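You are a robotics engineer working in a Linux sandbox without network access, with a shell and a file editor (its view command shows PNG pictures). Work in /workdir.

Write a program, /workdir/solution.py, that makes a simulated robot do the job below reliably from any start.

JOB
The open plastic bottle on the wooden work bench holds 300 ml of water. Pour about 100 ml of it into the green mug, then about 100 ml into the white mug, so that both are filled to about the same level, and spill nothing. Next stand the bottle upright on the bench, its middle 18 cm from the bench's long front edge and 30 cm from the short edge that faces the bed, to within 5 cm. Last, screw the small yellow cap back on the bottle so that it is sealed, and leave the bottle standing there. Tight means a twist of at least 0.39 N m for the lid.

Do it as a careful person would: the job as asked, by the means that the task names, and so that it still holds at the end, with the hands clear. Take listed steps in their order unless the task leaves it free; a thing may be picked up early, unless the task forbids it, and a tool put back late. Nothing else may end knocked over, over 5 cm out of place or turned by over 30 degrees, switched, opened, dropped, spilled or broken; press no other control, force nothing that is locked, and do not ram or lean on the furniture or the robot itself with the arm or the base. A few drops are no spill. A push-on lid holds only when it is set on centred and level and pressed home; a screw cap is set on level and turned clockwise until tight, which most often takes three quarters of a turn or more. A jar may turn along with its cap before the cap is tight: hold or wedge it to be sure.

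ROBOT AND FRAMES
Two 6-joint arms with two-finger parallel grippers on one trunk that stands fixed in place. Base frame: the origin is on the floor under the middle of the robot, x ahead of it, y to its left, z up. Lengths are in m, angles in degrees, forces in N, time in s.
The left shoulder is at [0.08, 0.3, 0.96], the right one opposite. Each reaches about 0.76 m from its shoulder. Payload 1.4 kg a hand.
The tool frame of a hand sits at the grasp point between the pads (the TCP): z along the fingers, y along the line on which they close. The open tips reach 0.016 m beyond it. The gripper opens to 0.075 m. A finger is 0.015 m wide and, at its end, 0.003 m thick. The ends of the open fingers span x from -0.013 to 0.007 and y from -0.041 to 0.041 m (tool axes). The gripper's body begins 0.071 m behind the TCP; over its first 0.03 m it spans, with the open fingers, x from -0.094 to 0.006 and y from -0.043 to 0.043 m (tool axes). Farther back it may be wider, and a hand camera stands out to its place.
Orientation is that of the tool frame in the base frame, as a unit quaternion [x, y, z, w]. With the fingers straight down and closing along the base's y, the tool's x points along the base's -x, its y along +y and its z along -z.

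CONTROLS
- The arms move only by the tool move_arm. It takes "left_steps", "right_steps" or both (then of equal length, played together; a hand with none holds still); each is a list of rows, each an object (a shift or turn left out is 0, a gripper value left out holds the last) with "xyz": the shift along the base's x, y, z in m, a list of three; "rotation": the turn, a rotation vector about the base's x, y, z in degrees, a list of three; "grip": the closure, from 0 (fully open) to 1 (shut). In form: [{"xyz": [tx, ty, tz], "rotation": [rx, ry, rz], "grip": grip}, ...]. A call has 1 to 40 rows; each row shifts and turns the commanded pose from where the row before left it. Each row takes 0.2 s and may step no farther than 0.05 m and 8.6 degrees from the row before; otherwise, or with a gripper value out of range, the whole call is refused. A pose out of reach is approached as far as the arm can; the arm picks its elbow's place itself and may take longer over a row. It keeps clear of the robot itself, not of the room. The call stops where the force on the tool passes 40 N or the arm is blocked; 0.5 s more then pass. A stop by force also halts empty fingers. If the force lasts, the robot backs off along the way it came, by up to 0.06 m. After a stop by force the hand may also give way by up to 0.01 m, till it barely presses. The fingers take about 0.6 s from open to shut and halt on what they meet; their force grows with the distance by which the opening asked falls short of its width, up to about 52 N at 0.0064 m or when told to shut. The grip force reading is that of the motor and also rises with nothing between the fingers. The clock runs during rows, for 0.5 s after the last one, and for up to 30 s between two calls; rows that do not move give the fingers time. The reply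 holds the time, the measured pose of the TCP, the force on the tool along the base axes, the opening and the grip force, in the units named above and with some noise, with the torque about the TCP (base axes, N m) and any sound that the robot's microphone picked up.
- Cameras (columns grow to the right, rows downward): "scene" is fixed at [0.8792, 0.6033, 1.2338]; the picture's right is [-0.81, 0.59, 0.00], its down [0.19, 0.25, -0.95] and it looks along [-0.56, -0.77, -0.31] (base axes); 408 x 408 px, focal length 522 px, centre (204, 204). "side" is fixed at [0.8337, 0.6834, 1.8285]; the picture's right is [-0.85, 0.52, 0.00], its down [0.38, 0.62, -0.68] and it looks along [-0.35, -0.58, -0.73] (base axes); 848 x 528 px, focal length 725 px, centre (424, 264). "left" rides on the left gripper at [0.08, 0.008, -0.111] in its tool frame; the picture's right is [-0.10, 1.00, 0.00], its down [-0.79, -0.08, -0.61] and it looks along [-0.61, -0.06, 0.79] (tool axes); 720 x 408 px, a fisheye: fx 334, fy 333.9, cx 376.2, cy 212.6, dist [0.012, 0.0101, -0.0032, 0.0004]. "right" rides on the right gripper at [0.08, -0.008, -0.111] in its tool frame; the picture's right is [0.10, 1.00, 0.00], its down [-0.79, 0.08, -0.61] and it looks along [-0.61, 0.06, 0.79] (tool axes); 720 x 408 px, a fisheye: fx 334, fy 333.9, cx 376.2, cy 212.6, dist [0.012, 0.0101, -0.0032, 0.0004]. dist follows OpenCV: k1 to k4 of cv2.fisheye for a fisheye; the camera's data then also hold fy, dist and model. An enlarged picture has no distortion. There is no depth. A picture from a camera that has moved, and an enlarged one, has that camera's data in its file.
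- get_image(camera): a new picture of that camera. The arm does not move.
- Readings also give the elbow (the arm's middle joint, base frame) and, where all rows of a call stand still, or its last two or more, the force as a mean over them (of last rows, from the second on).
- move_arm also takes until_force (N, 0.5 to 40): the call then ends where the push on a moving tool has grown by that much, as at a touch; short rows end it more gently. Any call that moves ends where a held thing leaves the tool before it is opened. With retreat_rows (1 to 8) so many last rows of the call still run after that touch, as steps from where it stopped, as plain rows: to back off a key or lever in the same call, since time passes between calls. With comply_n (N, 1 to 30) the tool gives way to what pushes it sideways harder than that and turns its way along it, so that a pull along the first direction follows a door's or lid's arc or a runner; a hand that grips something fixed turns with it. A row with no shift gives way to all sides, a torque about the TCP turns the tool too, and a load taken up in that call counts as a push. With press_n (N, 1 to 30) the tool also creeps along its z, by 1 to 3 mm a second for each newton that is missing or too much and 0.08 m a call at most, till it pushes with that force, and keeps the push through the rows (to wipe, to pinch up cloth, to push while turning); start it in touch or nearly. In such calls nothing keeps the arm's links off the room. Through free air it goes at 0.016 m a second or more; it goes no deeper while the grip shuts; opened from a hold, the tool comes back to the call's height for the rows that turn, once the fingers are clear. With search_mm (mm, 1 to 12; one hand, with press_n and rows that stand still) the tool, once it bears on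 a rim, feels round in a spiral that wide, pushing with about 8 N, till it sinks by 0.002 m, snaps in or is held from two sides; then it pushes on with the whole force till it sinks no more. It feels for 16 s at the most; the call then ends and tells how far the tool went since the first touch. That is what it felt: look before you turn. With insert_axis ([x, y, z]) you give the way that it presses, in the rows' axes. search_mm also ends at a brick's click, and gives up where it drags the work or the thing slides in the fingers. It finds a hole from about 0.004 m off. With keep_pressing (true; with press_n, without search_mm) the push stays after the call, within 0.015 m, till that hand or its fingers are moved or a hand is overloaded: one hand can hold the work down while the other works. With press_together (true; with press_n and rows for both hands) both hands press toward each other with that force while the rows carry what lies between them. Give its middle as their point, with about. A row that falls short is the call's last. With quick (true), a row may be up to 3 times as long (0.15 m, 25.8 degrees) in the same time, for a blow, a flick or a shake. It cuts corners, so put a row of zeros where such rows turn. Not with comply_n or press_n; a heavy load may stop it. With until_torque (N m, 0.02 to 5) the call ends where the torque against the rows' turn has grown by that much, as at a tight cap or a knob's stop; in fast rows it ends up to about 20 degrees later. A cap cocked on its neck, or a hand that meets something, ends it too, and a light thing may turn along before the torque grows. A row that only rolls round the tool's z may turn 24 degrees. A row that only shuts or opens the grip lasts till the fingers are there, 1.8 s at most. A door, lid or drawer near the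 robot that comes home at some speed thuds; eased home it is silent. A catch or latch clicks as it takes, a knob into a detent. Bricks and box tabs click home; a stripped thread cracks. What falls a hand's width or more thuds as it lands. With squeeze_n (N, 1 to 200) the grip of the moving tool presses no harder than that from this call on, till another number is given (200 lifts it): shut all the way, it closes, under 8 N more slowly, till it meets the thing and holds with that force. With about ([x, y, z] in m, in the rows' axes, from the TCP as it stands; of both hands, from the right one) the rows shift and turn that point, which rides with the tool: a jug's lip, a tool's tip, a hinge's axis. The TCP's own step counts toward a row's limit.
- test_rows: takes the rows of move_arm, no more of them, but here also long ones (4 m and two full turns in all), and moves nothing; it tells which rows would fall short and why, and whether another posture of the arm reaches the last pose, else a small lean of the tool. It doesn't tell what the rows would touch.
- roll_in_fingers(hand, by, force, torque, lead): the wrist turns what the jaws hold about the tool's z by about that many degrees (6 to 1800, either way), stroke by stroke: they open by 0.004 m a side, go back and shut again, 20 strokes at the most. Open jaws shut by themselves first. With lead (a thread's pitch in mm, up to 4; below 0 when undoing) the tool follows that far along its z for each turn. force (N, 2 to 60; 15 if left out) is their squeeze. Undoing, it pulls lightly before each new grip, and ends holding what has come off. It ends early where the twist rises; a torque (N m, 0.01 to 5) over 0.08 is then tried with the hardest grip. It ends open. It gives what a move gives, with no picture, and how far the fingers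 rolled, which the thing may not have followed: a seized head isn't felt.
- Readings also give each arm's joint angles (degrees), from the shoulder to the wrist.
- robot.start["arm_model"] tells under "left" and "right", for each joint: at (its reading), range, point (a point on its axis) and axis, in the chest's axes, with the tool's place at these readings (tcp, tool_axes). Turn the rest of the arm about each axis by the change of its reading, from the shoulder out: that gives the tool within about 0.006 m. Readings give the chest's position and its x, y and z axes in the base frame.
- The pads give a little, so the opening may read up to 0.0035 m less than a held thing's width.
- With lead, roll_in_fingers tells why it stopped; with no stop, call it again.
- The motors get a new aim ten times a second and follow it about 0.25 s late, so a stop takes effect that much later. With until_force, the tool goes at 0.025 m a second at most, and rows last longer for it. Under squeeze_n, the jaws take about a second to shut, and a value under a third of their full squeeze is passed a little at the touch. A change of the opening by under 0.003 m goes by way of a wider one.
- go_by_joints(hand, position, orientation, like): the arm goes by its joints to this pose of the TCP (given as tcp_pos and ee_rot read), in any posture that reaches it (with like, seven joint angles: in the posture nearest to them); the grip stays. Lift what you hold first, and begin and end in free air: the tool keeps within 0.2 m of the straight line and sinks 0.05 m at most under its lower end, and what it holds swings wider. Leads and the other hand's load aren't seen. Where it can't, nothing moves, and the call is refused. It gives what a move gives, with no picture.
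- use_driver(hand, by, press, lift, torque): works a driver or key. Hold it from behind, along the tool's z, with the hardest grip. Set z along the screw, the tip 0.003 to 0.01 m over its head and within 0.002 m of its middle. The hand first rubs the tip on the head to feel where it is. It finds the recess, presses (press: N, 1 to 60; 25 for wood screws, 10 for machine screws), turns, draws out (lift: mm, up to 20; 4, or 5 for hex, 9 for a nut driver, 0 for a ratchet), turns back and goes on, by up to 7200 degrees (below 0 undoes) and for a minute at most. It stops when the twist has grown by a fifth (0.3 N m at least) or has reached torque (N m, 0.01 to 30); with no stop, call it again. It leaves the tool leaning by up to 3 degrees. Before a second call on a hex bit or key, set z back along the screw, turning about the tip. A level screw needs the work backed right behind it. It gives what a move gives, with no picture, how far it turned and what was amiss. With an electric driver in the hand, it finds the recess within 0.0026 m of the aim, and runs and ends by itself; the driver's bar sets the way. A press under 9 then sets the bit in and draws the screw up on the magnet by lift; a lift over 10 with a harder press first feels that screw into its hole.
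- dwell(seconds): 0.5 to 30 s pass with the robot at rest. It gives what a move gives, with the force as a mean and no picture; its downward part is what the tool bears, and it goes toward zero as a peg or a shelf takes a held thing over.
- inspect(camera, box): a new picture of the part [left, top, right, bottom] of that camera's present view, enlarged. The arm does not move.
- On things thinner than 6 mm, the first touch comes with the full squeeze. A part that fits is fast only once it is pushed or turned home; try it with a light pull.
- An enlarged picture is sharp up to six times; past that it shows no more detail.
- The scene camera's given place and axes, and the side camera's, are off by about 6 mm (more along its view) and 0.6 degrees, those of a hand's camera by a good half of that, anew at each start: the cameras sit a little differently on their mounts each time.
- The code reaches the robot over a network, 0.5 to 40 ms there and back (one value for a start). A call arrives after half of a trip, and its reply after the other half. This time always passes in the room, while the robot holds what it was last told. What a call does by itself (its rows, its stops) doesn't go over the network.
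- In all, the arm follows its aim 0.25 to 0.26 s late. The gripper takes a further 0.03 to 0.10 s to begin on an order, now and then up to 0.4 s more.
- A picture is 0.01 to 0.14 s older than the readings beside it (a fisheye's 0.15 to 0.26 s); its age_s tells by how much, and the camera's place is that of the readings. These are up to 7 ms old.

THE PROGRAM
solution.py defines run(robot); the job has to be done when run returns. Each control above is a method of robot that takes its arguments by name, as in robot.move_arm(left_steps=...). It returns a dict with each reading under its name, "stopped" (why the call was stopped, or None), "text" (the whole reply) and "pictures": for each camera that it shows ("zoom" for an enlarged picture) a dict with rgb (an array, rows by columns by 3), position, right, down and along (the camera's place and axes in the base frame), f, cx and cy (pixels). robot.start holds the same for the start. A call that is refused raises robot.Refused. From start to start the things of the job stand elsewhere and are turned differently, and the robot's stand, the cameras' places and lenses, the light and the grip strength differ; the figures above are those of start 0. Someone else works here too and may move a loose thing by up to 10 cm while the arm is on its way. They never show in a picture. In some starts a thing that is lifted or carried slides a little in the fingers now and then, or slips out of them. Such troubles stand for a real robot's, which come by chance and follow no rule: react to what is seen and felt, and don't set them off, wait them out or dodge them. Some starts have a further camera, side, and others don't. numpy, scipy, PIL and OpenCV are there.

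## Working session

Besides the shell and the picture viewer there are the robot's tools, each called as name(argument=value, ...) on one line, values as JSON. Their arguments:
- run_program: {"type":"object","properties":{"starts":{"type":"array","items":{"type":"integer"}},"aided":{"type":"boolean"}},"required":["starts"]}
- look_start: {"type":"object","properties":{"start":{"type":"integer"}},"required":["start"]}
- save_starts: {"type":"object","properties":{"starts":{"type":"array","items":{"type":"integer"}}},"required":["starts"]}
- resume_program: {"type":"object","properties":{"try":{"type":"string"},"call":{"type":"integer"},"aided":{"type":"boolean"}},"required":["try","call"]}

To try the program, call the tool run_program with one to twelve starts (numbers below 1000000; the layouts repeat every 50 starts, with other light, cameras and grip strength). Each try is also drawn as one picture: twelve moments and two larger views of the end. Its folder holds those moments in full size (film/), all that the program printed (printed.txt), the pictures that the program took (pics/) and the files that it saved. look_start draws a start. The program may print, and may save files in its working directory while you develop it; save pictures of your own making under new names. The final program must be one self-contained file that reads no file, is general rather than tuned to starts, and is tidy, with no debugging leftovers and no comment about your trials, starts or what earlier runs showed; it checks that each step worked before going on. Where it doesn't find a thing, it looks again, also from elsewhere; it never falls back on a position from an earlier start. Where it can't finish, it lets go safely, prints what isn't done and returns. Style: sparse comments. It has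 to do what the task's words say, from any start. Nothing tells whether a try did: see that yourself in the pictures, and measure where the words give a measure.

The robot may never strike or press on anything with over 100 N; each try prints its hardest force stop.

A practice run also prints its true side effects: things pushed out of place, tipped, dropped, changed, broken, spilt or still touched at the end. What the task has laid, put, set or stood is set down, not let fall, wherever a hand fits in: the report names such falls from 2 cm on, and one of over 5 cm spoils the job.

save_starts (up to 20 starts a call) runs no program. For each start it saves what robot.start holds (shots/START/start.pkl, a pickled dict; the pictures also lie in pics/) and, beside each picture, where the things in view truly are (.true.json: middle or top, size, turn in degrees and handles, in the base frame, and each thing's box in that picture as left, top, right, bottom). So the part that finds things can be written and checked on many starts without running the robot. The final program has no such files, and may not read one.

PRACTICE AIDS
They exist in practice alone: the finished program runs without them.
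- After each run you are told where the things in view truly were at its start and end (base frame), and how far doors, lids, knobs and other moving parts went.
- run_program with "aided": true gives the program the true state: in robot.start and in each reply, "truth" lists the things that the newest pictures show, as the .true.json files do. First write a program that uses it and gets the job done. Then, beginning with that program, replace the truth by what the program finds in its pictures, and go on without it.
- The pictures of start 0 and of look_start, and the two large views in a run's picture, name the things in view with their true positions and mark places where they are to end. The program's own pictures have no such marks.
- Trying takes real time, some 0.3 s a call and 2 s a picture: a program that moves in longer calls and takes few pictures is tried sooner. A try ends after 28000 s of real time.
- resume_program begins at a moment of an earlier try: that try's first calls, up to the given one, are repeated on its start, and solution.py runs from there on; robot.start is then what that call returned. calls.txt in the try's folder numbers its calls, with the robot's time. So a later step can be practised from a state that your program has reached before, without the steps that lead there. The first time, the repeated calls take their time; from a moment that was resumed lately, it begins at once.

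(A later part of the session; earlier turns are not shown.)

```bash
cd /workdir; sed -n 285,312p src/task.py; cat src/plan.py src/arm.py
```

```text
                    self.recover(trouble)
                return step(*arguments)
            except Trouble as error:
                print(f"Trouble: {error}.")
                say("TROUBLE", len(self.body.robot.log), self.body.reply["time"], error)  #DEV
                trouble = error
        raise trouble

    def give_up(self):
        """Set down what is held and take the hands away, as far as that can be done."""
        with suppress(Trouble):
            if self.carrier:
                self.rescue_bottle()
        with suppress(Trouble):
            self.closing.back_off()
        for arm in self.free_arms if self.scene.edges is not None else []:
            with suppress(Trouble):
                self.body.go_home(arm)


class Pour:
    """Tips the bottle over a mug, while the other hand's camera watches the water rise."""

    def __init__(self, job, name, way):
        self.job, self.body, self.name, self.way = job, job.body, name, way
        self.arm, self.watcher = job.carrier, job.body.other(job.carrier)
        self.mug = standing(job.scene.place[name])
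        self.tilt, self.drift = 0.0, np.zeros(3)


HOME = np.radians([0, -10, -3, 80, 0, 0])
FINGER_CORNER = np.array([0.007, 0.0, 0.016])
JOINT_RESERVE = math.radians(2.5)
POSE_SCALE = np.repeat([0.06, 1.0], 3)


class Trouble(Exception):
    pass


class Slipped(Trouble):
    pass


class Missing(Trouble):
    def __init__(self, name):
        super().__init__(f"the {name} does not show where it was")
        self.name = name


def hand_balls(opening):
    """Balls (x, y, z, radius) in the tool frame that cover a gripper and its camera."""
    half = opening / 2
    finger = [(0.003, 0.0015, 0.012, 0.005), (-0.002, 0.003, 0.0, 0.01), (-0.004, 0.006, -0.02, 0.012),
              (-0.025, 0.007, -0.022, 0.012), (-0.004, 0.01, -0.04, 0.012), (-0.045, 0.011, -0.04, 0.012)]
    finger += [(x, 0.014, -0.059, 0.015) for x in (-0.004, -0.03, -0.055, -0.08)]
    return np.array([(x, s * (half + y), z, r) for x, y, z, r in finger for s in (-1, 1)]
                    + [(x, y, -0.077, 0.015) for x in (-0.084, -0.044, -0.004) for y in (-0.033, 0.033)]
                    + [(-0.076, 0, -0.09, 0.022)] + [(-0.044, 0, z, 0.033) for z in (-0.11, -0.14, -0.175)]
                    + [(x, 0, -0.122, 0.011) for x in (0.0, 0.02, 0.04, 0.06)] + [(0.086, 0, -0.121, 0.021)])


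def arm_balls(arm, joints, opening=None, carried=True):
    tool, points, axes = chain(arm.side, joints)
    local = np.r_[hand_balls(arm.opening if opening is None else opening), arm.held[:len(arm.held) * carried]]
    links = np.r_[np.linspace(points[2], points[3], 5), [points[4] + 0.06 * axes[4], points[3] + 0.04 * axes[4]]]
    centres = np.r_[apply(tool, local[:, :3]), links] + arm.model[12:]
    return centres, np.r_[local[:, 3], [0.044] * len(links)]


def gap_to_box(points, low, high):
    out = np.maximum(np.array(low) - points, points - np.array(high))
    return np.linalg.norm(out.clip(0), axis=1) + out.max(1).clip(None, 0)


def gap_to_post(points, xy, radius, height):
    flat = np.c_[np.linalg.norm(points[:, :2] - xy, axis=1), points[:, 2]]
    return gap_to_box(flat, (-1, 0), (radius, BENCH_Z + height))


def blend(A, B, count):
    change = pose_difference(B, A)
    return [shifted(A, change * t) for t in np.linspace(0, 1, count + 1)[1:]]


def straight(*poses):
    """Poses about 1.5 cm or 5 degrees apart along straight lines through the given ones."""
    out = [poses[0]]
    for A, B in zip(poses, poses[1:]):
        change = pose_difference(B, A)
        out += blend(A, B, 1 + int(max(np.linalg.norm(change[:3]) / 0.09, np.linalg.norm(change[3:]) / 0.015)))
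    return out


def raised(T, height):
    return pose(T[:3, :3], T[:3, 3] + height * UP)


class Body:
    """Moves the arms along paths of true joint angles and takes the hand cameras' pictures."""

    def __init__(self, robot):
        self.robot = robot
        self.arms = {side: Arm(side, robot.start) for side in SIDES}
        self.scene = Scene(self.arms)
        self.reply = robot.start

    def other(self, arm):
        return self.arms[OTHER[arm.side]]

    def send(self, aims, grip=None, **options):
        """Play motor angles, one row each."""
        count = len(next(iter(aims.values())))
        for first in range(0, count, 40):
            rows = {}
            for arm, angles in aims.items():
                poses = [forward(arm.side, q) for q in [arm.aim, *angles[first:first + 40]]]
                steps = [pose_difference(B, A) for A, B in zip(poses, poses[1:])]
                rows[arm.side + "_steps"] = [{"xyz": s[3:].tolist(), "rotation": np.degrees(s[:3]).tolist(),
                                              **({} if grip is None else {"grip": float(grip)})} for s in steps]
            try:
                self.reply = self.robot.move_arm(**rows, **options)
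            except self.robot.Refused as refusal:
                raise Trouble(f"a move was refused: {refusal}") from refusal
            stopped = self.reply["stopped"]
            for arm in self.arms.values():
                played = aims[arm][first:first + 40] if arm in aims and not stopped else []
                lag = arm.aim - arm.q
                arm.read(self.reply, played)
                if arm in aims:
                    arm.aim = arm.q.copy() if stopped else np.array(played[-1])
                    arm.was_stopped |= bool(stopped)
                arm.wind_up = np.clip(arm.wind_up + arm.aim - arm.q - lag, -JOINT_FRICTION, JOINT_FRICTION)
            self.robot.note(aim={a: self.arms[a].aim for a in SIDES}, tool={a: self.arms[a].tool for a in SIDES})  #DEV
            if stopped:
                raise Trouble(f"a move was stopped: {stopped}")

    def follow(self, paths, speed=1.0):
        """Ease along paths of true joint angles, both arms together if both have one."""
        tracks = {}
        for arm, path in paths.items():
            angles = np.array([arm.aim] + [arm.motor_angles(q) for q in path])
            effort = (np.abs(np.diff(angles, axis=0)) @ [1.5, 1.2, 1.0, 0.8, 0.8, 0.8]) / (0.1 * speed)
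            tracks[arm] = angles, np.r_[0, np.cumsum(effort + 1e-9)]
        count = max(1, int(0.6 * max(effort[-1] for _, effort in tracks.values())))
        while True:
            pace = np.minimum(np.minimum(np.arange(count), np.arange(count)[::-1]) + 1, 3)
            share = np.cumsum(pace) / pace.sum()
            aims = {arm: np.array([np.interp(share * effort[-1], effort, column) for column in angles.T]).T
                    for arm, (angles, effort) in tracks.items()}
            poses = [[forward(arm.side, q) for q in [arm.aim, *angles]] for arm, angles in aims.items()]
            steps = np.array([pose_difference(B, A) for line in poses for A, B in zip(line, line[1:])])
            excess = (np.linalg.norm(steps.reshape(-1, 2, 3), axis=2) / [0.145, 0.045]).max() / speed
            if excess <= 1:
                return self.send(aims)
            count = math.ceil(count * excess)

    def move(self, arm, path, speed=1.0):
        if path is None:
            raise Trouble(f"the {arm.side} arm has no way there")
        self.follow({arm: path}, speed)

    def settle(self, arm, tool, within=0.001, tries=6):
        """Correct the command until the soft joints have truly brought the tool to its pose."""
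        wanted = arm.joints_for(tool)
        for _ in range(tries * (wanted is not None)):
            miss = pose_difference(tool, arm.tool) * POSE_SCALE
            if np.linalg.norm(miss.reshape(2, 3), axis=1).max() < within:
                return
            T, points, axes = chain(arm.side, arm.joints)
            J = np.c_[axes, np.cross(axes, T[:3, 3] - points)].T * POSE_SCALE[:, None]
            step = np.linalg.solve(J.T @ J + np.diag((6 * JOINT_FRICTION) ** 2), J.T @ miss)
            step += 0.6 * ramp(np.abs(step), 0.001, 0.004) * (np.sign(step) * JOINT_FRICTION - arm.wind_up)
            nominal = arm.motor_angles(wanted)
            self.send({arm: [np.clip(arm.aim + np.clip(step, -0.03, 0.03), nominal - 0.09, nominal + 0.09)]})

    def line(self, arm, tool, speed=0.3, within=0.0015):
        self.move(arm, self.trace(arm, straight(arm.tool, tool)[1:]), speed)
        self.settle(arm, tool, within)

    def play(self, arm, poses):
        """Pass through tool poses, one row each."""
        path = self.trace(arm, poses)
        if path is None:
            raise Trouble(f"the {arm.side} arm has no way there")
        self.send({arm: [arm.motor_angles(q) for q in path]})

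    def relax(self, arm):
        self.move(arm, [arm.joints], 0.3)

    @contextmanager
    def pressing(self, arm, newtons):
        """Within this, moves aim so far past their poses that the soft joints press the fingertips down."""
        arm.load = (-newtons / 9.81, FINGER_CORNER)
        try:
            yield
        finally:
            arm.load = NO_LOAD

    def set_grip(self, arm, opening, **options):
        self.send({arm: [arm.aim] * 2}, float(np.clip(1 - opening / 0.075, 0, 1)), **options)

    def wait(self, seconds):
        self.reply = self.robot.dwell(seconds=seconds)
        for arm in self.arms.values():
            arm.read(self.reply)

    def picture(self, arm):
        reply = self.robot.get_image(camera=arm.side)
        note_state(self)  #DEV
        return Picture(reply["pictures"][arm.side], arm, self.other(arm))

    def close_up(self, arm, point, radius):
        lens = Picture(arm.lens, arm, self.other(arm))
        lens.T = arm.tool @ arm.mount
        rows, cols = lens.rgb.shape[:2]
        distance = np.linalg.norm(point - lens.eye)
        half = min(radius * lens.focal[0] / distance, rows / 2 - 1)
        centre = np.clip(lens.project(point), half, [cols - half, rows - half])
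        reply = self.robot.inspect(camera=arm.side, box=np.r_[centre - half, centre + half].round().tolist())
        note_state(self, depth=distance + 0.3 * radius, point=point, radius=radius)  #DEV
        return Picture(reply["pictures"]["zoom"], arm, self.other(arm), distance + 0.3 * radius)

    def gaps_to_things(self, centres):
        scene, gaps = self.scene, {}
        for name, xy in scene.place.items():
            if name == "bottle":
                gaps[name] = np.minimum(gap_to_post(centres, xy, BOTTLE_RADIUS, 0.16),
                                        gap_to_post(centres, xy, 0.019, BOTTLE_HEIGHT + 0.004))
            elif name == "cap":
                gaps[name] = gap_to_post(centres, xy, CAP_RADIUS, CAP_HEIGHT)
            elif name in scene.handle:
                handle = xy + 0.058 * rot_z(scene.handle[name])[:2, 0]
                gaps[name] = np.minimum(gap_to_post(centres, xy, MUG_RADIUS, MUG_HEIGHT),
                                        gap_to_post(centres, handle, 0.02, 0.085))
            else:
                gaps[name] = gap_to_post(centres, xy, 0.078, MUG_HEIGHT)
        return gaps

    def clearance(self, arm, joints, ignore=(), opening=None, other_joints=None):
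        """Smallest gap between an arm, with what it holds, and everything else."""
        scene, other = self.scene, self.other(arm)
        centres, radii = arm_balls(arm, joints, opening, "load" not in ignore)
        local = (centres - scene.on_bench(0, 0)) @ rot_z(scene.yaw)
        gaps = {"bench": local[:, 2] + 0.01,
                "drawers": gap_to_box(local, (0.45, 0.0, 0.0), (1.0, 0.34, 0.21)),
                "back of the bench": gap_to_box(local, (0.56, -1.0, 0.0), (1.0, 2.0, 2.0)),
                "stand": gap_to_box(centres, (-1.0, -0.45, 0.0), (0.16, 0.45, 0.92)),
                "mast": gap_to_post(centres, (0.0, 0.0), 0.05, 2.0), **self.gaps_to_things(centres)}
        if "other arm" not in ignore:
            other_joints = other.q + other.model[:6] if other_joints is None else other_joints
            theirs, sizes = arm_balls(other, other_joints, carried="load" not in ignore)
            gaps["other arm"] = (np.linalg.norm(centres[:, None] - theirs, axis=2) - sizes).min(1) - 0.01
        return min(float((gap - radii).min()) for name, gap in gaps.items() if name not in ignore)

    def reserve(self, arm, joints):
        return -math.pi if joints is None else joint_margin(joints - arm.model[:6])

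    def trace(self, arm, poses):
        """Joint angles for a list of tool poses, or None if one of them is out of reach."""
        path = []
        for T in poses:
            path.append(arm.joints_for(T))
            if self.reserve(arm, path[-1]) < (JOINT_RESERVE if len(path) > 3 else 0):
                return None
        return path

    def is_clear(self, arm, path, gap=0.02, ignore=()):
        """Whether a path keeps the gap, or near its ends at least the gap that they have."""
        ends = [self.clearance(arm, q, ignore) - 0.004 for q in (path[0], path[-1])]
        for k, q in enumerate(path):
            needed = min(gap, ends[0] + 0.002 * k, ends[1] + 0.002 * (len(path) - 1 - k))
            if self.clearance(arm, q, ignore) < needed:
                return False
        return True

    def route(self, arm, goal):
        """A clear way by the joints, straight or over one or two other postures."""
        start = arm.joints
        lifts = [[q] + [j for j in (arm.joints_for(raised(arm.tool_at(q), h)) for h in (0.06, 0.12, 0.2))
                        if self.reserve(arm, j) > JOINT_RESERVE] for q in (start, goal)]
        options = [[a, b] for a in lifts[0] for b in lifts[1]]
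        options += [[a, HOME, b] for a, b in options]
        chance = np.random.default_rng(0)
        for k in range(300):
            via = (start + goal) / 2 + chance.normal(0, 0.15 + k / 500, 6)
            if self.reserve(arm, via) > JOINT_RESERVE:
                options.append([lifts[0][k % len(lifts[0])], via, lifts[1][k // 4 % len(lifts[1])]])
        options = [np.array([start, *vias, goal]) for vias in options]
        for corners in sorted(options, key=lambda c: np.linalg.norm(np.diff(c, axis=0), axis=1).sum()):
            path = [start] + [q for a, b in zip(corners, corners[1:])
                              for q in np.linspace(a, b, 1 + math.ceil(np.abs(b - a).max() / 0.05))[1:]]
            if self.is_clear(arm, path):
                return path
        raise Trouble(f"the {arm.side} arm has no clear way")

    def go(self, arm, goal):
        if np.abs(arm.joints - goal).max() > 0.03:
            self.move(arm, self.route(arm, goal)[1:])

    def go_home(self, arm):
        self.go(arm, HOME)
        if arm.was_stopped:
            arm.aim, arm.was_stopped = arm.q.copy(), False


JOINT_PLAY = np.radians([0.14, 0.03, 0.03, 0.03, 0.05, 0.04])
JOINT_SAG = np.radians([0.0, 0.04, 0.055, 0.28, 0.6, 0.4])
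JOINT_FRICTION = np.radians([0.12, 0.55, 0.45, 0.25, 0.1, 0.18])
JOINT_STIFFNESS = np.array([80.0, 80.0, 80.0, 9.5, 9.5, 9.5])
NO_LOAD = (0.0, np.zeros(3))
NOTHING = np.zeros((0, 4))
# Spread of an arm model's parameters: joint offsets, camera turn, camera shift, base shift.
MODEL_PRIOR = np.r_[np.radians([0.4, 0.4, 0.4, 2.5, 2.5, 2.5, 0.22, 0.22, 0.22]), 0.003, 0.003, 0.006, [0.02] * 3]


class Arm:
    """One arm: what its motors read, and a fitted model of where its hand truly is."""

    def __init__(self, side, start):
        self.side = side
        self.model = np.zeros(len(MODEL_PRIOR))
        self.load = NO_LOAD
        self.held = NOTHING
        self.wood = None
        self.play, self.wind_up = np.zeros(6), np.zeros(6)
        self.q = joints_from_reading(side, start[side + "_joint angles"])
        self.read(start)
        self.aim, self.was_stopped = self.q.copy(), False
        self.start_torque = self.gravity_torque(self.q, self.load)
        tool, points, axes = chain(side, self.q)
        self.lens = start["pictures"][side]
        self.given_mount = inverse(tool) @ camera_pose(self.lens)
        fingertip_error = np.c_[np.cross(axes, tool[:3, 3] - points).T, np.zeros((3, 6)), np.eye(3)]
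        self.prior = np.r_[np.diag(1 / MODEL_PRIOR), fingertip_error / 0.003]

    def read(self, reply, passed=()):
        side = self.side
        q = joints_from_reading(side, reply[side + "_joint angles"])
        T, points, axes = chain(side, q)
        J = np.cross(axes, T[:3, 3] - points).T
        q = q + J.T @ np.linalg.solve(J @ J.T + 0.05 * np.eye(3), reply[side + "_tcp_pos"] - T[:3, 3])
        for step in [np.where(np.abs(p - q) > 0.02, p, np.nan) for p in passed] + [q]:
            step = np.where(np.isnan(step), self.q, step)
            self.play = np.clip(self.play - (step - self.q), -JOINT_PLAY, JOINT_PLAY)
            self.q = step
        self.opening = reply[side + "_grip_width"]
        self.squeeze = reply[side + "_grasp_force"]
        self.force = np.array(reply[side + "_ft_force"], float)
        self.torque = np.array(reply[side + "_wrist_torque"], float)

    def gravity_torque(self, q, load):
        T, P, axes = chain(self.side, q)
        masses = np.array([1.2, 1.0, 0.45, 0.4, 0.7, load[0]])
        centres = np.array([(P[1] + P[2]) / 2, (P[2] + P[3]) / 2, (P[3] + P[4]) / 2, P[4],
                            P[4] + 0.07 * axes[5], apply(T, load[1])])
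        levers = np.array([masses[max(j - 1, 0):] @ (centres[max(j - 1, 0):] - P[j]) for j in range(6)])
        return 9.81 * (levers[:, 0] * axes[:, 1] - levers[:, 1] * axes[:, 0])

    def joint_error(self, q, load):
        return self.model[:6] + JOINT_SAG * (self.gravity_torque(q, load) - self.start_torque)

    def motor_angles(self, joints):
        """What to ask of the motors so that the loaded arm comes to rest at these joint angles."""
        q = joints - self.model[:6]
        burden = self.gravity_torque(joints, self.load) - self.gravity_torque(joints, NO_LOAD)
        return joints - self.joint_error(q, self.load) - burden / JOINT_STIFFNESS

    def tool_at(self, joints):
        return pose(np.eye(3), self.model[12:]) @ forward(self.side, joints)

    def joints_for(self, tool):
        return solve_joints(self.side, pose(np.eye(3), -self.model[12:]) @ tool)

    @property
    def joints(self):
        return self.q + self.joint_error(self.q, self.load) + self.play

    @property
    def tool(self):
        return self.tool_at(self.joints)

    @property
    def mount_error(self):
        return pose(rot_vec(self.model[6:9]), self.model[9:12])

    @property
    def mount(self):
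        return self.given_mount @ self.mount_error

    def bearing(self, point):
        return math.atan2(point[1] - 0.3 * SIGN[self.side], point[0] - 0.06)

    def camera(self, picture):
        """True pose of the camera for a picture, and its derivative by the model's parameters."""
        joints = picture.q + self.joint_error(picture.q, picture.load) + picture.play
        tool, points, axes = chain(self.side, joints)
        T = tool @ inverse(forward(self.side, picture.q)) @ picture.given @ self.mount_error
        J = np.zeros((6, len(MODEL_PRIOR)))
        J[:, :6] = np.c_[axes, np.cross(axes, T[:3, 3] - points)].T
        J[:3, 6:9] = J[3:, 9:12] = T[:3, :3]
        J[3:, 12:] = np.eye(3)
        T[:3, 3] += self.model[12:]
        return T, J
```

```bash
cd /workdir; for s in 45 2 11 16 21 29 30 38; do echo == $s; grep -E "^(grip|TROUBLE|cap |stood)" runs/022_start$s/say.txt | cut -c1-200; done; ls runs/022_start45; cat runs/022_start45/printed.txt | tail
```

```text
== 45
cap [0.5867 0.0322] 0.5603
grip left 0.0589 36.9 <[0.445, -0.121, 0.867] 0 167>
stood [ 0.4163 -0.0481] <[0.415, -0.048, 0.866] 0 170>
grip left 0.054 54.1 <[0.415, -0.048, 0.867] 0 168>
cap right 0.0305 [0.0065 0.     0.0169] 42.0 <[0.587, 0.031, 0.767] 0 -90>
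== 2
cap [0.5861 0.1317] 0.5202
grip left 0.059 40.1 <[0.489, 0.071, 0.867] 0 -115>
stood [0.4136 0.0516] <[0.415, 0.054, 0.866] 0 -132>
TROUBLE 84 105.2 the bottle does not show where it was
TROUBLE 103 126.2 the bottle does not show where it was
TROUBLE 122 146.2 the bottle does not show where it was
TROUBLE 141 166.4 the bottle does not show where it was
TROUBLE 160 186.8 the bottle does not show where it was
TROUBLE 179 206.8 the bottle does not show where it was
grip left 0.0569 47.3 <[0.415, 0.054, 0.867] 0 -132>
cap right 0.0304 [0.0054 0.     0.0151] 36.0 <[0.59, 0.129, 0.768] 0 -90>
== 11
cap [ 0.6364 -0.0208] 0.8996
grip left 0.0577 45.4 <[0.445, -0.005, 0.867] 0 -58>
stood [ 0.4631 -0.0997] <[0.461, -0.097, 0.866] 0 -64>
grip left 0.0578 50.7 <[0.462, -0.097, 0.867] 0 -63>
TROUBLE 119 133.3 the cap does not show where it was
grip left 0.0578 50.2 <[0.462, -0.096, 0.867] 0 -63>
TROUBLE 179 195.7 the cap does not show where it was
grip left 0.0578 50.8 <[0.462, -0.095, 0.866] 0 -62>
TROUBLE 228 246.0 the cap does not show where it was
grip left 0.0577 50.4 <[0.462, -0.095, 0.867] 0 -62>
cap right 0.0305 [0.0101 0.     0.0193] 36.0 <[0.64, -0.021, 0.772] 0 -90>
== 16
cap [0.5871 0.0292] 0.8245
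grip left 0.0583 43.8 <[0.462, 0.057, 0.866] 0 -54>
stood [ 0.4165 -0.0492] <[0.416, -0.048, 0.866] 0 -77>
grip left 0.0592 49.0 <[0.416, -0.047, 0.867] 0 -77>
cap right 0.0304 [0.0088 0.     0.0156] 42.0 <[0.589, 0.03, 0.767] 0 -90>
== 21
cap [0.7343 0.0786] 0.8835
grip left 0.058 43.5 <[0.514, 0.064, 0.867] 0 -168>
stood [0.5623 0.0072] <[0.561, 0.005, 0.866] 0 -171>
grip right 0.0585 48.0 <[0.561, 0.005, 0.867] 0 -171>
cap left 0.0304 [0.0096 0.     0.0154] 42.0 <[0.702, 0.097, 0.767] 0 -89>
== 29
cap [0.6841 0.0339] 0.7456
grip left 0.0585 48.1 <[0.556, -0.117, 0.867] 0 20>
stood [ 0.5089 -0.0517] <[0.51, -0.05, 0.866] 0 31>
grip right 0.0578 49.8 <[0.509, -0.05, 0.867] 0 31>
TROUBLE 117 131.3 the cap does not show where it was
grip right 0.0578 49.2 <[0.509, -0.05, 0.867] 0 31>
TROUBLE 156 178.5 the cap does not show where it was
grip right 0.0578 49.3 <[0.509, -0.049, 0.866] 0 32>
cap left 0.0304 [0.0083 0.     0.0167] 38.0 <[0.694, 0.031, 0.767] 0 -90>
== 30
cap [0.6876 0.0308] 0.637
grip left 0.0584 36.6 <[0.542, -0.155, 0.867] 0 -14>
stood [ 0.5163 -0.0435] <[0.515, -0.045, 0.866] 0 51>
grip right 0.0564 54.4 <[0.515, -0.045, 0.867] 0 51>
cap left 0.0307 [0.0085 0.     0.017 ] 36.0 <[0.691, 0.031, 0.768] 0 -90>
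== 38
cap [0.6392 0.0778] 0.887
grip left 0.058 38.6 <[0.475, 0.105, 0.867] 0 -60>
stood [ 0.4652 -0.0008] <[0.463, 0.0, 0.866] 0 -62>
grip right 0.057 49.5 <[0.464, 0.002, 0.867] 1 -60>
cap left 0.0304 [0.0103 0.     0.0177] 42.0 <[0.64, 0.08, 0.767] 0 -90>
calls.txt
ck_seat_117.pkl
ck_step1_28.pkl
ck_step2_71.pkl
ck_step3_205.pkl
film
film.png
log.pkl
pics
printed.txt
say.txt
solution.py
The cap is tight, at a twist of about 0.64 N m.
The bottle stands 0.5 cm from its place.
```

```bash
cd /workdir; cat src/devlog.py; cat tmp/lg.py; sed -n 1,400p runs/022_start45/say.txt | grep -v "review" | cut -c1-190 | tail -90
```

```text
import pickle
class Logged:
    def __init__(self, robot):
        self._r = robot; self.log = []; self.start = robot.start; self.Refused = robot.Refused
        self.log.append(('start', {}, self._strip(robot.start)))
    def _strip(self, o):
        d = {k: v for k, v in o.items() if k != 'pictures'}
        d['pictures'] = {c: {a: b for a, b in p.items() if a != 'rgb'} for c, p in o.get('pictures', {}).items()}
        return d
    def __getattr__(self, name):
        f = getattr(self._r, name)
        def g(**kw):
            try:
                o = f(**kw)
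            except self._r.Refused as e:
                self.log.append((name, kw, {'refused': str(e)})); raise
            self.log.append((name, kw, self._strip(o)))
            return o
        return g
    def note(self, **kw):
        self.log[-1][2].setdefault('notes', {}).update(kw)
    def save(self):
        pickle.dump(self.log, open('log.pkl', 'wb'))
    def checkpoint(self, name, obj):
        import io, zlib
        _module()
        class P(pickle.Pickler):
            def persistent_id(_, o):
                if o is self: return 'robot'
                if isinstance(o, np.ndarray) and o.size > 200000 and o.dtype == np.uint8: return o.shape
        f = io.BytesIO(); P(f).dump(obj)
        open(f'ck_{name}_{len(self.log) - 1}.pkl', 'wb').write(zlib.compress(f.getvalue()))
def _module():
    import sys, types
    m = types.ModuleType('<run_path>'); m.__dict__.update(globals()); sys.modules['<run_path>'] = m
def restore(data, robot):
    import io, zlib
    _module()
    class U(pickle.Unpickler):
        def persistent_load(_, k): return robot if k == 'robot' else np.zeros(k, np.uint8)
    return U(io.BytesIO(zlib.decompress(data))).load()
def say(*a):
    with np.printoptions(precision=4, suppress=True, linewidth=200), open('say.txt', 'a') as f:
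        print(*[round(float(x), 4) if isinstance(x, (float, np.floating)) else x for x in a], file=f)
def truth(body, name):
    for x in body.reply.get('truth', []):
        if x['name'] == name: return f"<{x['centre']} {x['tilt']} {x['yaw']:.0f}>"
    return ''

def note_state(body, **kw):
    body.robot.note(state={a: (x.load, x.held, x.play.copy()) for a, x in body.arms.items()}, place=dict(body.scene.place), **kw)

SKIP = ()
import sys,pickle,numpy as np
np.set_printoptions(precision=3,suppress=True,linewidth=200)
L=pickle.load(open(sys.argv[1]+'/log.pkl','rb'));a,b=int(sys.argv[2]),int(sys.argv[3]);side=sys.argv[4]
for k,(n,kw,o) in enumerate(L):
    if a<=k<=b and n in('move_arm','dwell'):
        t={x['name']:x for x in o.get('truth',[])}
        f=lambda n:(t[n]['centre'],t[n]['tilt'],t[n]['yaw']) if n in t else ''
        rows=kw.get(side+'_steps')
        nt=o.get('notes',{})
        print(k,o.get('time'),len(rows) if rows else '-',rows[-1].get('grip','') if rows else '',np.array(nt['tool'][side][:3,3]) if nt else '',o[side+'_grip_width'],o[side+'_ft_force'],*f('water bottle' if len(sys.argv)<6 else sys.argv[5]),o['stopped'] or '')
green mug [0.471  0.0704] 0.7763
white mug [ 0.3675 -0.2345] 0.8398
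bottle [ 0.4477 -0.1193] 0.6862
cap [0.5867 0.0322] 0.5603
survey [0.4715 0.0684] [ 0.3659 -0.2352] [ 0.4461 -0.1209] [0.5875 0.0295] [ 0.4115 -0.049 ]
  sight label [ 0.4461 -0.1209  0.76  ] [ 0.4439 -0.121   0.7622] 0.8906 1.0
  sight label [ 0.4441 -0.1212  0.76  ] [ 0.4434 -0.1218  0.7614] 0.8906 1.0
grip left 0.0589 36.9 <[0.445, -0.121, 0.867] 0 167>
  hold 55 0.9573 0.0 0.0706 0.0589 [ 0.4424 -0.1213  0.8786] 0.409 <[0.445, -0.12, 0.879] 1 167>
  hold 57 0.9533 0.0001 0.0116 0.0589 [ 0.4156 -0.064   0.8807] 0.7421 <[0.419, -0.061, 0.88] 1 169>
  hold 60 0.9516 0.0001 0.0439 0.0589 [ 0.4107 -0.0511  0.8821] 0.7285 <[0.414, -0.048, 0.881] 1 170>
  down 0.001 0.0011 <[0.413, -0.047, 0.867] 1 170>
  down 0.006 0.0007 <[0.414, -0.049, 0.867] 0 170>
stood [ 0.4163 -0.0481] <[0.415, -0.048, 0.866] 0 170>
  sight label [ 0.4163 -0.0481  0.76  ] [ 0.4122 -0.0499  0.7625] 0.8906 1.0
  sight label [ 0.4126 -0.0502  0.76  ] [ 0.4114 -0.0496  0.7616] 0.9375 1.0
grip left 0.054 54.1 <[0.415, -0.048, 0.867] 0 168>
  sight cap [0.5875 0.0295 0.76  ] [0.5928 0.0335 0.7596] 0.9875 1.0
  sight cap [0.5925 0.0319 0.7604] [0.5922 0.0329 0.7596] 0.975 1.0
cap right 0.0305 [0.0065 0.     0.0169] 42.0 <[0.587, 0.031, 0.767] 0 -90>
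  sight ring [ 0.4116 -0.0497  0.76  ] [ 0.4181 -0.0472  0.761 ] 0.6406 1.0
  sight ring [ 0.4179 -0.0477  0.7613] [ 0.4178 -0.0469  0.7595] 0.75 1.0
hover [ 0.418  -0.0476  0.974 ] <[0.416, -0.048, 0.982] 0 -96> <[0.415, -0.048, 0.867] 0 168>
press [ 0.4165 -0.0501  0.9674] <[0.414, -0.051, 0.974] 1 -96> <[0.415, -0.048, 0.867] 0 168>
  sight ring [ 0.4177 -0.0471  0.7596] [ 0.4168 -0.0487  0.7608] 0.7969 1.0
  sight cap [ 0.4176 -0.0501  0.9654] [ 0.4156 -0.0541  0.9671] 0.6375 0.675
seat 0.0 0.007 [ 0.4169 -0.0497  0.9663] <[0.415, -0.05, 0.973] 0 -96> <[0.415, -0.05, 0.867] 0 167>
  sight ring [ 0.4174 -0.0468  0.76  ] [ 0.4165 -0.0438  0.7586] 0.4688 1.0
  sight cap [ 0.4174 -0.0468  0.9663] [ 0.4177 -0.0508  0.9662] 0.8375 1.0
  gap 0.2063
  turn 0 3 0.0625 [ 0.0952 -0.0298] 0.0305 <[0.416, -0.05, 0.973] 1 -99> <[0.415, -0.05, 0.867] 0 167>
  turn 0 14 0.0575 [ 0.08  -0.035] 0.0305 <[0.416, -0.051, 0.973] 1 -110> <[0.415, -0.05, 0.867] 1 167>
  turn 0 26 0.1395 [ 0.1585 -0.1205] 0.0305 <[0.416, -0.051, 0.973] 1 -122> <[0.415, -0.05, 0.867] 1 167>
  turn 0 37 0.0904 [ 0.1079 -0.0728] 0.0305 <[0.415, -0.051, 0.973] 1 -133> <[0.415, -0.05, 0.867] 1 167>
  turn 0 49 0.0794 [ 0.0984 -0.0604] 0.0305 <[0.415, -0.051, 0.973] 1 -145> <[0.415, -0.05, 0.867] 0 167>
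  turn 0 60 0.1254 [ 0.1792 -0.0716] 0.0305 <[0.414, -0.051, 0.972] 0 -157> <[0.415, -0.05, 0.867] 0 167>
  sight ring [ 0.4169 -0.0457  0.76  ] [ 0.4156 -0.0446  0.7591] 0.5781 1.0
  sight cap [ 0.4169 -0.0457  0.9655] [ 0.4164 -0.0511  0.9657] 0.775 1.0
  gap 0.2055
  turn 1 3 0.065 [0.1791 0.0491] 0.03 <[0.415, -0.05, 0.972] 0 -160> <[0.415, -0.05, 0.867] 0 167>
  turn 1 14 0.0831 [ 0.08   -0.0861] 0.03 <[0.415, -0.051, 0.972] 0 -171> <[0.415, -0.05, 0.867] 0 167>
  turn 1 26 0.0725 [ 0.1328 -0.0122] 0.0302 <[0.415, -0.05, 0.972] 0 177> <[0.415, -0.05, 0.867] 0 167>
  turn 1 37 0.0718 [ 0.1093 -0.0344] 0.0302 <[0.415, -0.05, 0.972] 0 166> <[0.415, -0.05, 0.867] 0 167>
  turn 1 49 0.1313 [ 0.1665 -0.096 ] 0.0302 <[0.415, -0.05, 0.972] 0 154> <[0.415, -0.05, 0.867] 0 167>
  turn 1 60 0.1132 [ 0.1498 -0.0766] 0.0302 <[0.414, -0.05, 0.972] 1 142> <[0.415, -0.05, 0.867] 0 166>
  sight ring [ 0.4158 -0.0455  0.76  ] [ 0.4154 -0.0442  0.7589] 0.5469 1.0
  sight cap [ 0.4158 -0.0455  0.9648] [ 0.4165 -0.0512  0.9651] 0.9375 1.0
  gap 0.2049
  turn 2 3 0.0525 [0.1388 0.0338] 0.0305 <[0.415, -0.05, 0.972] 0 139> <[0.415, -0.05, 0.867] 0 166>
  turn 2 14 0.0757 [ 0.1159 -0.0356] 0.0305 <[0.415, -0.05, 0.972] 0 127> <[0.415, -0.05, 0.867] 0 166>
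  turn 2 26 0.0728 [0.1682 0.0226] 0.0305 <[0.415, -0.05, 0.971] 0 116> <[0.415, -0.05, 0.867] 0 166>
  turn 2 37 0.0741 [ 0.0968 -0.0514] 0.0305 <[0.414, -0.05, 0.971] 1 104> <[0.415, -0.05, 0.867] 0 166>
  turn 2 49 0.0496 [ 0.0704 -0.0288] 0.0305 <[0.414, -0.05, 0.971] 1 93> <[0.415, -0.05, 0.867] 0 166>
  turn 2 60 0.0657 [ 0.0838 -0.0476] 0.0305 <[0.414, -0.049, 0.971] 1 81> <[0.415, -0.05, 0.867] 0 166>
  sight ring [ 0.4156 -0.0451  0.76  ] [ 0.4151 -0.0433  0.7586] 0.5781 1.0
  sight cap [ 0.4156 -0.0451  0.9641] [ 0.4159 -0.0493  0.9638] 0.875 1.0
  gap 0.2041
  turn 3 3 0.0504 [ 0.0654 -0.0354] 0.0302 <[0.414, -0.05, 0.971] 0 78> <[0.415, -0.05, 0.867] 0 166>
  turn 3 14 0.0536 [ 0.0763 -0.0308] 0.0302 <[0.415, -0.05, 0.971] 0 66> <[0.415, -0.05, 0.867] 0 166>
  turn 3 26 0.0928 [ 0.1168 -0.0688] 0.0302 <[0.415, -0.05, 0.971] 0 55> <[0.415, -0.05, 0.867] 0 166>
  turn 3 37 0.1198 [ 0.1455 -0.0941] 0.0302 <[0.415, -0.05, 0.971] 0 43> <[0.415, -0.05, 0.867] 0 166>
  turn 3 49 0.0768 [ 0.1165 -0.037 ] 0.0302 <[0.414, -0.05, 0.971] 0 32> <[0.415, -0.05, 0.867] 0 166>
  turn 3 60 0.1692 [ 0.2089 -0.1294] 0.0302 <[0.414, -0.049, 0.97] 1 20> <[0.415, -0.05, 0.867] 1 166>
  sight ring [ 0.4153 -0.0445  0.76  ] [ 0.4143 -0.041   0.7582] 0.6406 1.0
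  sight cap [ 0.4153 -0.0445  0.963 ] [ 0.416  -0.0497  0.9636] 0.95 1.0
  gap 0.2039
  turn 4 3 0.1643 [ 0.2042 -0.1244] 0.0302 <[0.414, -0.05, 0.97] 1 17> <[0.415, -0.05, 0.867] 1 166>
  turn 4 14 0.3521 [ 0.4195 -0.2847] 0.0302 <[0.412, -0.051, 0.97] 1 6> <[0.414, -0.051, 0.867] 1 164>
  turn 4 17 0.4129 [ 0.4796 -0.3462] 0.0302 <[0.411, -0.051, 0.971] 1 3> <[0.414, -0.051, 0.867] 1 163>
  turn 4 20 0.5294 [ 0.6187 -0.4401] 0.0302 <[0.41, -0.051, 0.971] 1 1> <[0.413, -0.051, 0.867] 1 162>
  turn 4 23 0.3209 [ 0.3891 -0.2528] 0.0302 <[0.41, -0.051, 0.971] 2 -2> <[0.413, -0.051, 0.867] 1 162>
  turn 4 26 0.6371 [ 0.6667 -0.6076] 0.0302 <[0.409, -0.05, 0.971] 2 -4> <[0.412, -0.051, 0.867] 2 161>
```

```bash
cd /workdir; cat src/see.py src/ways.py
```

```text
def sight(name, T, picture, trust):
    """A thing's pose near T in a close picture, or None; its distance, told by its size, counts only by the trust."""
    seen, share, shown = fit_pose(name, T, picture, NEARBY, 0.007)
    say("  sight", name, T[:3, 3], seen[:3, 3], share, shown) if name not in MUGS or share < 0.4 else 0  #DEV
    if share < 0.2 + 0.1 * shown:
        return None
    ray = unit(apply(T, LOOKS[name][0][-1][1] * UP) - picture.eye)
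    return moved(seen, (trust - 1) * ((seen[:3, 3] - T[:3, 3]) @ ray) * ray)


def in_sight(eye, points, balls):
    """Which points the eye sees past some balls."""
    rays = (points - eye)[..., None, :]
    along = ((rays * (balls[:, :3] - eye)).sum(-1) / (rays ** 2).sum(-1)).clip(0, 1)
    return (np.linalg.norm(eye + along[..., None] * rays - balls[:, :3], axis=-1) > balls[:, 3]).all(-1)


def inner_wall(mug, eye, heights, count):
    """Points on a mug's far inner wall, and which of them the eye sees over the near rim."""
    local = apply(inverse(mug), eye)
    turn = math.atan2(-local[1], -local[0]) + np.linspace(-1.1, 1.1, count)
    wall = circle_points(0.0335 + 0.02 * heights, heights, turn)
    at_rim = wall + (local - wall) * (MUG_HEIGHT - wall[..., 2:]) / (local[2] - wall[..., 2:])
    return apply(mug, wall), np.linalg.norm(at_rim[..., :2], axis=-1) < 0.034


def water_level(picture, mug, balls):
    """Height of the waterline in a mug, below which its wall looks bluer; None where none shows."""
    heights = np.arange(0.011, 0.06, 0.0004)
    wall, seen = inner_wall(mug, picture.eye, heights[:, None], 120)
    uv = picture.project(wall)
    seen = ndimage.minimum_filter(seen & picture.shows(uv) & in_sight(picture.eye, wall, balls), (9, 5))
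    redness = np.log(sample(picture.smooth, uv) + 4) @ [1, 0, -1]
    steps = np.ma.array(5.5 * ndimage.gaussian_filter(redness, (2.2, 2), order=(1, 0)), mask=~seen)
    steps = ndimage.gaussian_filter1d(np.ma.median(steps, axis=1).filled(0) * ramp(seen.sum(1), 8, 30), 2)
    picture.steps = steps  #DEV
    if steps.max() < 0.015:
        return None
    peak = (steps - steps.max() / 3).clip(0) * (np.abs(heights - heights[steps.argmax()]) < 0.005)
    return heights @ peak / peak.sum()


class LabelPrint:
    """The print on the held bottle's label, by which the hand's own camera follows the bottle in the fingers."""

    RISE, TURN = 0.0004, 0.014

    def __init__(self, picture, hold):
        eye = apply(inverse(picture.tool @ hold), picture.eye)
        self.facing = math.atan2(eye[1], eye[0])
        self.pattern = self.unwrap(picture, hold)

    def unwrap(self, picture, hold, below=0, around=0):
        heights = 0.066 + self.RISE * np.arange(-below, 106 + around)
        turn = self.facing + self.TURN * np.arange(-56 - around, 57 + around)
        uv = picture.project(apply(picture.tool @ hold, circle_points(BOTTLE_RADIUS, heights[:, None], turn)))
        red = np.log(sample(picture.smooth, uv)[..., 0] + 8)
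        detail = cv2.GaussianBlur(red, (0, 0), 1.2) - cv2.GaussianBlur(red, (0, 0), 4)
        detail /= np.sqrt(cv2.GaussianBlur(detail ** 2, (0, 0), 6) + 0.002)
        return detail * ndimage.minimum_filter(picture.shows(uv), 9)

    def follow(self, picture, hold):
        """The bottle's present pose in the tool frame, and how well the print agrees with it, from 0 to 1."""
        match = cv2.matchTemplate(self.unwrap(picture, hold, 150, 24), self.pattern, cv2.TM_CCORR)
        row, col = np.unravel_index(match.argmax(), match.shape)
        hold = hold @ pose(rot_z((col - 24) * self.TURN), (row - 150) * self.RISE * UP)
        middle = pose(rot_z(self.facing), circle_points(0.029, 0.087, self.facing))

        def nudged(step):
            return hold @ middle @ shifted(np.eye(4), step * [0.008, 0.02, 0.02, 0.0006, 0.0002, 0.0002]) @ inverse(middle)

        for _ in range(10):
            misfit = (self.pattern - self.unwrap(picture, hold)).ravel()
            J = np.array([self.unwrap(picture, nudged(step)) - self.unwrap(picture, nudged(-step))
                          for step in np.eye(6)]).reshape(6, -1) / 2
            weighted = J / (1 + (misfit / 0.7) ** 2)
            hold = nudged(np.linalg.solve(weighted @ J.T + 0.1 * np.eye(6), weighted @ misfit))
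        return hold, (self.pattern * self.unwrap(picture, hold)).sum() / (self.pattern ** 2).sum()


GRIP_HEIGHT = 0.092
MOUTH_RADIUS = 0.012
# Balls (height, radius) that cover the bottle.
BOTTLE_BALLS = np.array([(27, 37), (60, 35), (93, 35), (122, 34), (145, 27), (165, 21), (182, 16), (198, 17)]) / 1000
POUR_TILTS = np.radians([90, 70, 80, 55, 0, 20, 40, 95])


def moved(T, shift):
    return pose(T[:3, :3], T[:3, 3] + shift)


def yaw_of(T):
    """The way a hand with level jaws points."""
    return math.atan2(-T[0, 1], T[1, 1])


def dip_of(T):
    return -math.asin(T[2, 2])


def turned(T, yaw):
    return T @ pose(rot_z(yaw), 0 * UP)


def bottle_hold(dip, height):
    """The bottle's pose in the tool frame of a hand that grips it from the side."""
    return inverse(pose(heading(0, dip), [0.024 - 0.055 * dip, 0, height]))


CARRYING = [bottle_hold(0.28, GRIP_HEIGHT), bottle_hold(0.4, GRIP_HEIGHT)]
STEADYING = [bottle_hold(0.4, 0.072), *CARRYING]


def cap_grip(foot, yaw, dip):
    """Tool pose with the fingers' lowest corners beside the cap, just above its lower edge."""
    R = heading(yaw, dip)
    return pose(R, foot + rot_z(yaw) @ [0.001, 0, 0.002] - R @ FINGER_CORNER)


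def backed_off(T, distance, height=0.0):
    return moved(T, rot_z(yaw_of(T)) @ [-distance, 0, height])


def squared_up(hold):
    """A held thing's pose in the tool frame, turned about its own axis so that x follows the fingers."""
    z = hold[:3, 2]
    y = unit(np.cross(z, UP))
    return pose(np.c_[np.cross(y, z), y, z], hold[:3, 3])


def bottle_balls(hold):
    return np.c_[apply(hold, BOTTLE_BALLS[:, :1] * UP), BOTTLE_BALLS[:, 1]]


def best_first(options):
    return [choice for _, choice in sorted(options, key=lambda option: -option[0])]


def first(choices, complaint):
    if not len(choices):
        raise Trouble(complaint)
    return choices[0]


class PourWay:
    """How the bottle tips toward a mug, its lip just over the rim: which way, and with the hand on which side."""

    def __init__(self, mug, azimuth, spin):
        self.mug, self.azimuth, self.spin = mug, azimuth, spin

    def bottle(self, tilt):
        lip, waist = np.array([MOUTH_RADIUS, 0, BOTTLE_HEIGHT]), GRIP_HEIGHT * UP
        x = -0.012 - (rot_y(max(tilt, math.radians(55))) @ (lip - waist) + rot_y(tilt) @ waist)[0]
        height = MUG_HEIGHT + 0.014 + 0.04 * max(math.cos(tilt), 0)
        z = max(height - (rot_y(tilt) @ lip)[2], 0.02 + BOTTLE_RADIUS * math.sin(tilt))
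        return turned(standing(self.mug), self.azimuth) @ pose(rot_y(tilt) @ rot_z(self.spin), [x, 0, z])


class Planner:
    """Chooses grips, ways and viewpoints that are in reach and clear."""

    def __init__(self, body):
        self.body, self.scene = body, body.scene

    def room(self, arm, poses, ignore, opening, least, other_joints=None):
        """Joint reserve and gap along some poses, or None where one of them is out of reach or blocked."""
        path, reserve, gap = [], math.pi, 1.0
        ignore = [*ignore, "other arm"] if other_joints is None else ignore
        for T in poses:
            path.append(arm.joints_for(T))
            reserve = min(reserve, self.body.reserve(arm, path[-1]))
            if reserve < JOINT_RESERVE + 0.03:
                return None
        for joints in path:
            gap = min(gap, self.body.clearance(arm, joints, ignore, opening, other_joints))
            if gap < least:
                return None
        return reserve, gap

    def bottle_grips(self, arm, xy, holds):
        """Tool poses round a bottle standing at xy, the best first."""
        options = []
        for turn in np.radians(np.arange(-90, 91, 10)):
            for rank, hold in enumerate(holds):
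                T = turned(standing(xy), arm.bearing(xy) + turn) @ inverse(hold)
                room = self.room(arm, [T, backed_off(T, 0.085, 0.02), raised(T, 0.03)], ["bottle", "load"], 0.075, 0.006)
                if room:
                    options.append((min(room[0], 0.25) + 10 * min(room[1], 0.03) - 0.05 * abs(turn) - 0.1 * rank, T))
        return best_first(options)

    def cap_grips(self, arm, other_joints=None):
        """Tool poses at the cap on the bench, the best first."""
        foot, options = standing(self.scene.place["cap"])[:3, 3], []
        for dip in np.radians(np.arange(36, 52, 2)):
            for turn in np.radians(np.arange(-60, 61, 4)):
                T = cap_grip(foot, arm.bearing(foot) + turn, dip)
                room = self.room(arm, [T, backed_off(T, 0.01, 0.05)], ["cap", "bench"], 0.055, 0.005, other_joints)
                if room:
                    options.append((min(room[0], 0.25) + 15 * min(room[1], 0.025) - abs(dip - 0.72) - 0.05 * abs(turn), T))
        return best_first(options)

    def cap_pulls(self):
        """Ways to draw the cap nearer with a flat hand's fingertip on it: arm, first and last pose, the best first."""
        top, options = apply(standing(self.scene.place["cap"]), (CAP_HEIGHT + 0.002) * UP), []
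        for arm in self.body.arms.values():
            pull = rot_z(arm.bearing(top)) @ [-0.045, 0, 0]
            for turn, dip, roll in np.radians(box_corners(range(-40, 41, 5), (27, 33, 39), (-90, 90))):
                R = heading(arm.bearing(top) + turn, dip) @ rot_z(roll)
                T = pose(R, top - R @ [0.002, 0, 0.015])
                room = self.room(arm, [T, raised(T, 0.04), moved(T, pull)], ["cap", "bench"], 0.0, 0.005)
                if room:
                    options.append((min(room[0], 0.25) + 15 * min(room[1], 0.025) + 0.1 * dip, (arm, T, moved(T, pull))))
        return best_first(options)

    def stroke(self, arm, xy, dip, holder_joints):
        """The widest range of yaws, highest first, over which a hand can turn a cap on the bottle."""
        foot = apply(standing(xy), (BOTTLE_HEIGHT - 0.01) * UP)
        yaws = arm.bearing(foot) + np.radians(np.arange(80, -81, -5))
        free = []
        for yaw in yaws:
            path = [arm.joints_for(raised(cap_grip(foot, yaw, dip), height)) for height in (0.0, 0.05)]
            free.append(min(self.body.reserve(arm, q) for q in path) > 0.2 and
                        self.body.clearance(arm, path[0], ["bottle", "cap", "load"], 0.05, holder_joints) > 0.002)
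        runs, count = ndimage.label(free)
        return yaws[runs == 1 + np.bincount(runs)[1:].argmax()] if count else yaws[:0]

    def holding_grips(self, arm, xy, dip):
        """Tool poses round the standing bottle that leave the other hand a stroke at the cap, each with its yaws."""
        for T in self.bottle_grips(arm, xy, STEADYING):
            yaws = self.stroke(self.body.other(arm), xy, dip, arm.joints_for(T))
            if len(yaws) > 4:
                yield T, yaws

    def capping(self, xy):
        """Ways to close the bottle at xy, the best first: the cap's arm, its grips, and the other's on the bottle."""
        options = []
        for arm in self.body.arms.values():
            holder, grips = self.body.other(arm), self.cap_grips(arm)
            for rank, (T, yaws) in enumerate(self.holding_grips(holder, xy, dip_of(grips[0])) if grips else []):
                free = self.cap_grips(arm, holder.joints_for(T))
                if free:
                    options.append((min(len(yaws), 13) + 0.3 * min(len(free), 20) - 0.2 * rank, (arm, free, T)))
                    if len(yaws) >= 13:
                        break
        return best_first(options)

    def over_bench(self, xy):
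        return (rot_z(-self.scene.yaw)[:2, :2] @ xy - self.scene.edges).min() > 0.04

    def is_free(self, xy):
        """Whether the bottle can stand at xy."""
        front, end = rot_z(-self.scene.yaw)[:2, :2] @ xy - self.scene.edges
        axis = apply(standing(xy), [0.01 * UP, 0.06 * UP])
        gaps = [gap.min() for name, gap in self.body.gaps_to_things(axis).items() if name != "bottle"]
        return self.over_bench(xy) and front < (0.27 if end > 0.44 else 0.39) and min(gaps) > BOTTLE_RADIUS + 0.012

    def resting_place(self, near, holds):
        """The nearest free place at which each of some arms can have its hold on the bottle."""
        places = near + grid((-0.3, 0.31), (-0.3, 0.31), 0.03)
        for xy in sorted(places, key=lambda xy: np.linalg.norm(xy - near)):
            if self.is_free(xy) and all(len(self.bottle_grips(arm, xy, [hold])) > 2 for arm, hold in holds):
                return xy
        raise Trouble("there is no free place for the bottle")

    def final_place(self, goal):
        """The place at or next to the goal that leaves both hands the most room for the cap."""
        options, known = [], dict(self.scene.place)
        for shift in sorted(grid((-0.036, 0.037), (-0.036, 0.037), 0.012), key=np.linalg.norm):
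            xy = self.scene.place["bottle"] = goal + shift
            if np.linalg.norm(shift) < 0.037 and self.is_free(xy):
                count = max([len(way[1]) for way in self.capping(xy)] + [0]) if "cap" in known else 8
                options.append((min(count, 6) + 10 * (count > 0) - 200 * np.linalg.norm(shift), xy))
                if count >= 4:
                    break
        self.scene.place = known
        return first(best_first(options), "the bottle's place is not free")

    def pour_ways(self, arm, name, hold):
        """Ways to pour into a mug, with merits that favour the bottle over the bench and on the mug's inner side."""
        options, held, mug = [], arm.held, self.scene.place[name]
        arm.held = bottle_balls(hold)
        for azimuth in np.radians(np.arange(0, 360, 10)):
            for spin in np.radians([-90, -75, -60, -45, 45, 60, 75, 90]):
                way = PourWay(mug, azimuth, spin)
                room = self.room(arm, (way.bottle(t) @ inverse(hold) for t in POUR_TILTS), ["bottle"], 0.062, 0.007)
                if room:
                    xy = way.bottle(0)[:2, 3]
                    handy = 0.25 * self.over_bench(xy) + 0.07 * unit(xy - mug) @ unit(self.scene.goal - mug)
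                    options.append((min(room[0], 0.25) + 20 * room[1] + handy, way))
        arm.held = held
        return options

    def pourings(self, arm, name, hold):
        """Ways to pour into a mug while the other arm looks into it: merit, then arm, way and the other's posture."""
        watcher, mug = self.body.other(arm), standing(self.scene.place[name])
        ways, options = self.pour_ways(arm, name, hold), []
        views = self.views(watcher, apply(mug, 0.08 * UP), (44, 75), (0.17, 0.5)) if ways else []
        walls = [wall[seen] for _, eye in views for wall, seen in [inner_wall(mug, eye, 0.024, 12)]]
        for merit, way in ways:
            busy = [arm.joints_for(way.bottle(tilt) @ inverse(hold)) for tilt in POUR_TILTS]
            balls = np.r_[np.c_[arm_balls(arm, busy[0], 0.062, False)], bottle_balls(way.bottle(POUR_TILTS[0]))]
            counts = [in_sight(eye, wall, balls + [0, 0, 0, 0.004]).sum() for (_, eye), wall in zip(views, walls)]
            rated = [(0.06 * min(count, 9) + 0.3 * (0.5 - np.linalg.norm(eye - mug[:3, 3])), joints)
                     for count, (joints, eye) in zip(counts, views) if count >= 3]
            for worth, joints in sorted(rated, key=lambda view: -view[0]):
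                if all(self.body.clearance(watcher, joints, ["bottle"], other_joints=q) > 0.02 for q in busy):
                    options.append((merit + worth, (arm, way, joints)))
                    break
        return options

    def carry(self, arm, goals):
        """A clear path to one of some poses that keeps the hand level, as low and direct as may be."""
        start = arm.tool
        options = [(lift, shift, rank) for lift in (0.0, 0.03, 0.06, 0.1, 0.14) for rank in range(len(goals))
                   for shift in grid((-0.15, 0.21), (-0.15, 0.16), 0.05)]
        for lift, shift, rank in sorted(options, key=lambda option: 4 * option[0] + np.linalg.norm(option[1]) + 0.04 * option[2]):
            goal = goals[rank]
            level = max(min(start[2, 3], goal[2, 3]) + lift, start[2, 3], goal[2, 3])
            vias = [raised(T, level - T[2, 3]) for T in (start, moved(blend(start, goal, 2)[0], [*shift, 0]), goal)]
            path = self.body.trace(arm, straight(start, *vias, goal)) if self.over_bench(vias[1][:2, 3]) else None
            if path and self.body.is_clear(arm, path, 0.016):
                return path
        return None

    def views(self, arm, target, elevations, distances, count=5000):
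        """Some postures in reach that show the target clear of the fingers, each with its camera's place."""
        found = []
        low = [math.radians(elevations[0]), distances[0], -2.2, -math.pi, -0.7, 0.1]
        high = [math.radians(elevations[1]), distances[1], 2.2, math.pi, 0.7, 0.38]
        for elevation, distance, turn, roll, aside, above in np.random.default_rng(0).uniform(low, high, (count, 6)):
            look = rot_z(arm.bearing(target) + turn) @ rot_y(elevation)
            eye = target - distance * look[:, 0]
            camera = look @ rot_x(roll) @ rot_z(aside) @ rot_y(-above) @ np.array([[0.0, 0, 1], [1, 0, 0], [0, 1, 0]])
            joints = arm.joints_for(pose(camera, eye) @ inverse(arm.mount))
            if self.body.reserve(arm, joints) > 0.08:
                found.append((joints, eye))
        return found

    def fresh_view(self, arm, xy, earlier):
        """A clear posture that shows a place on the bench from a side that the earlier pictures do not."""
        target = apply(standing(xy), 0.05 * UP)
        balls = np.c_[arm_balls(self.body.other(arm), self.body.other(arm).joints)]
        options = [(min(np.linalg.norm(unit(eye - target) - unit(picture.eye - target)) for picture in earlier), joints)
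                   for joints, eye in self.views(arm, target, (35, 65), (0.28, 0.48), 1500)
                   if self.body.clearance(arm, joints) > 0.03 and in_sight(eye, target, balls)
                   and arm_balls(arm, joints)[0][:, 2].min() > BENCH_Z + BOTTLE_HEIGHT + 0.035]
        return (best_first(options) + [HOME])[0]
```

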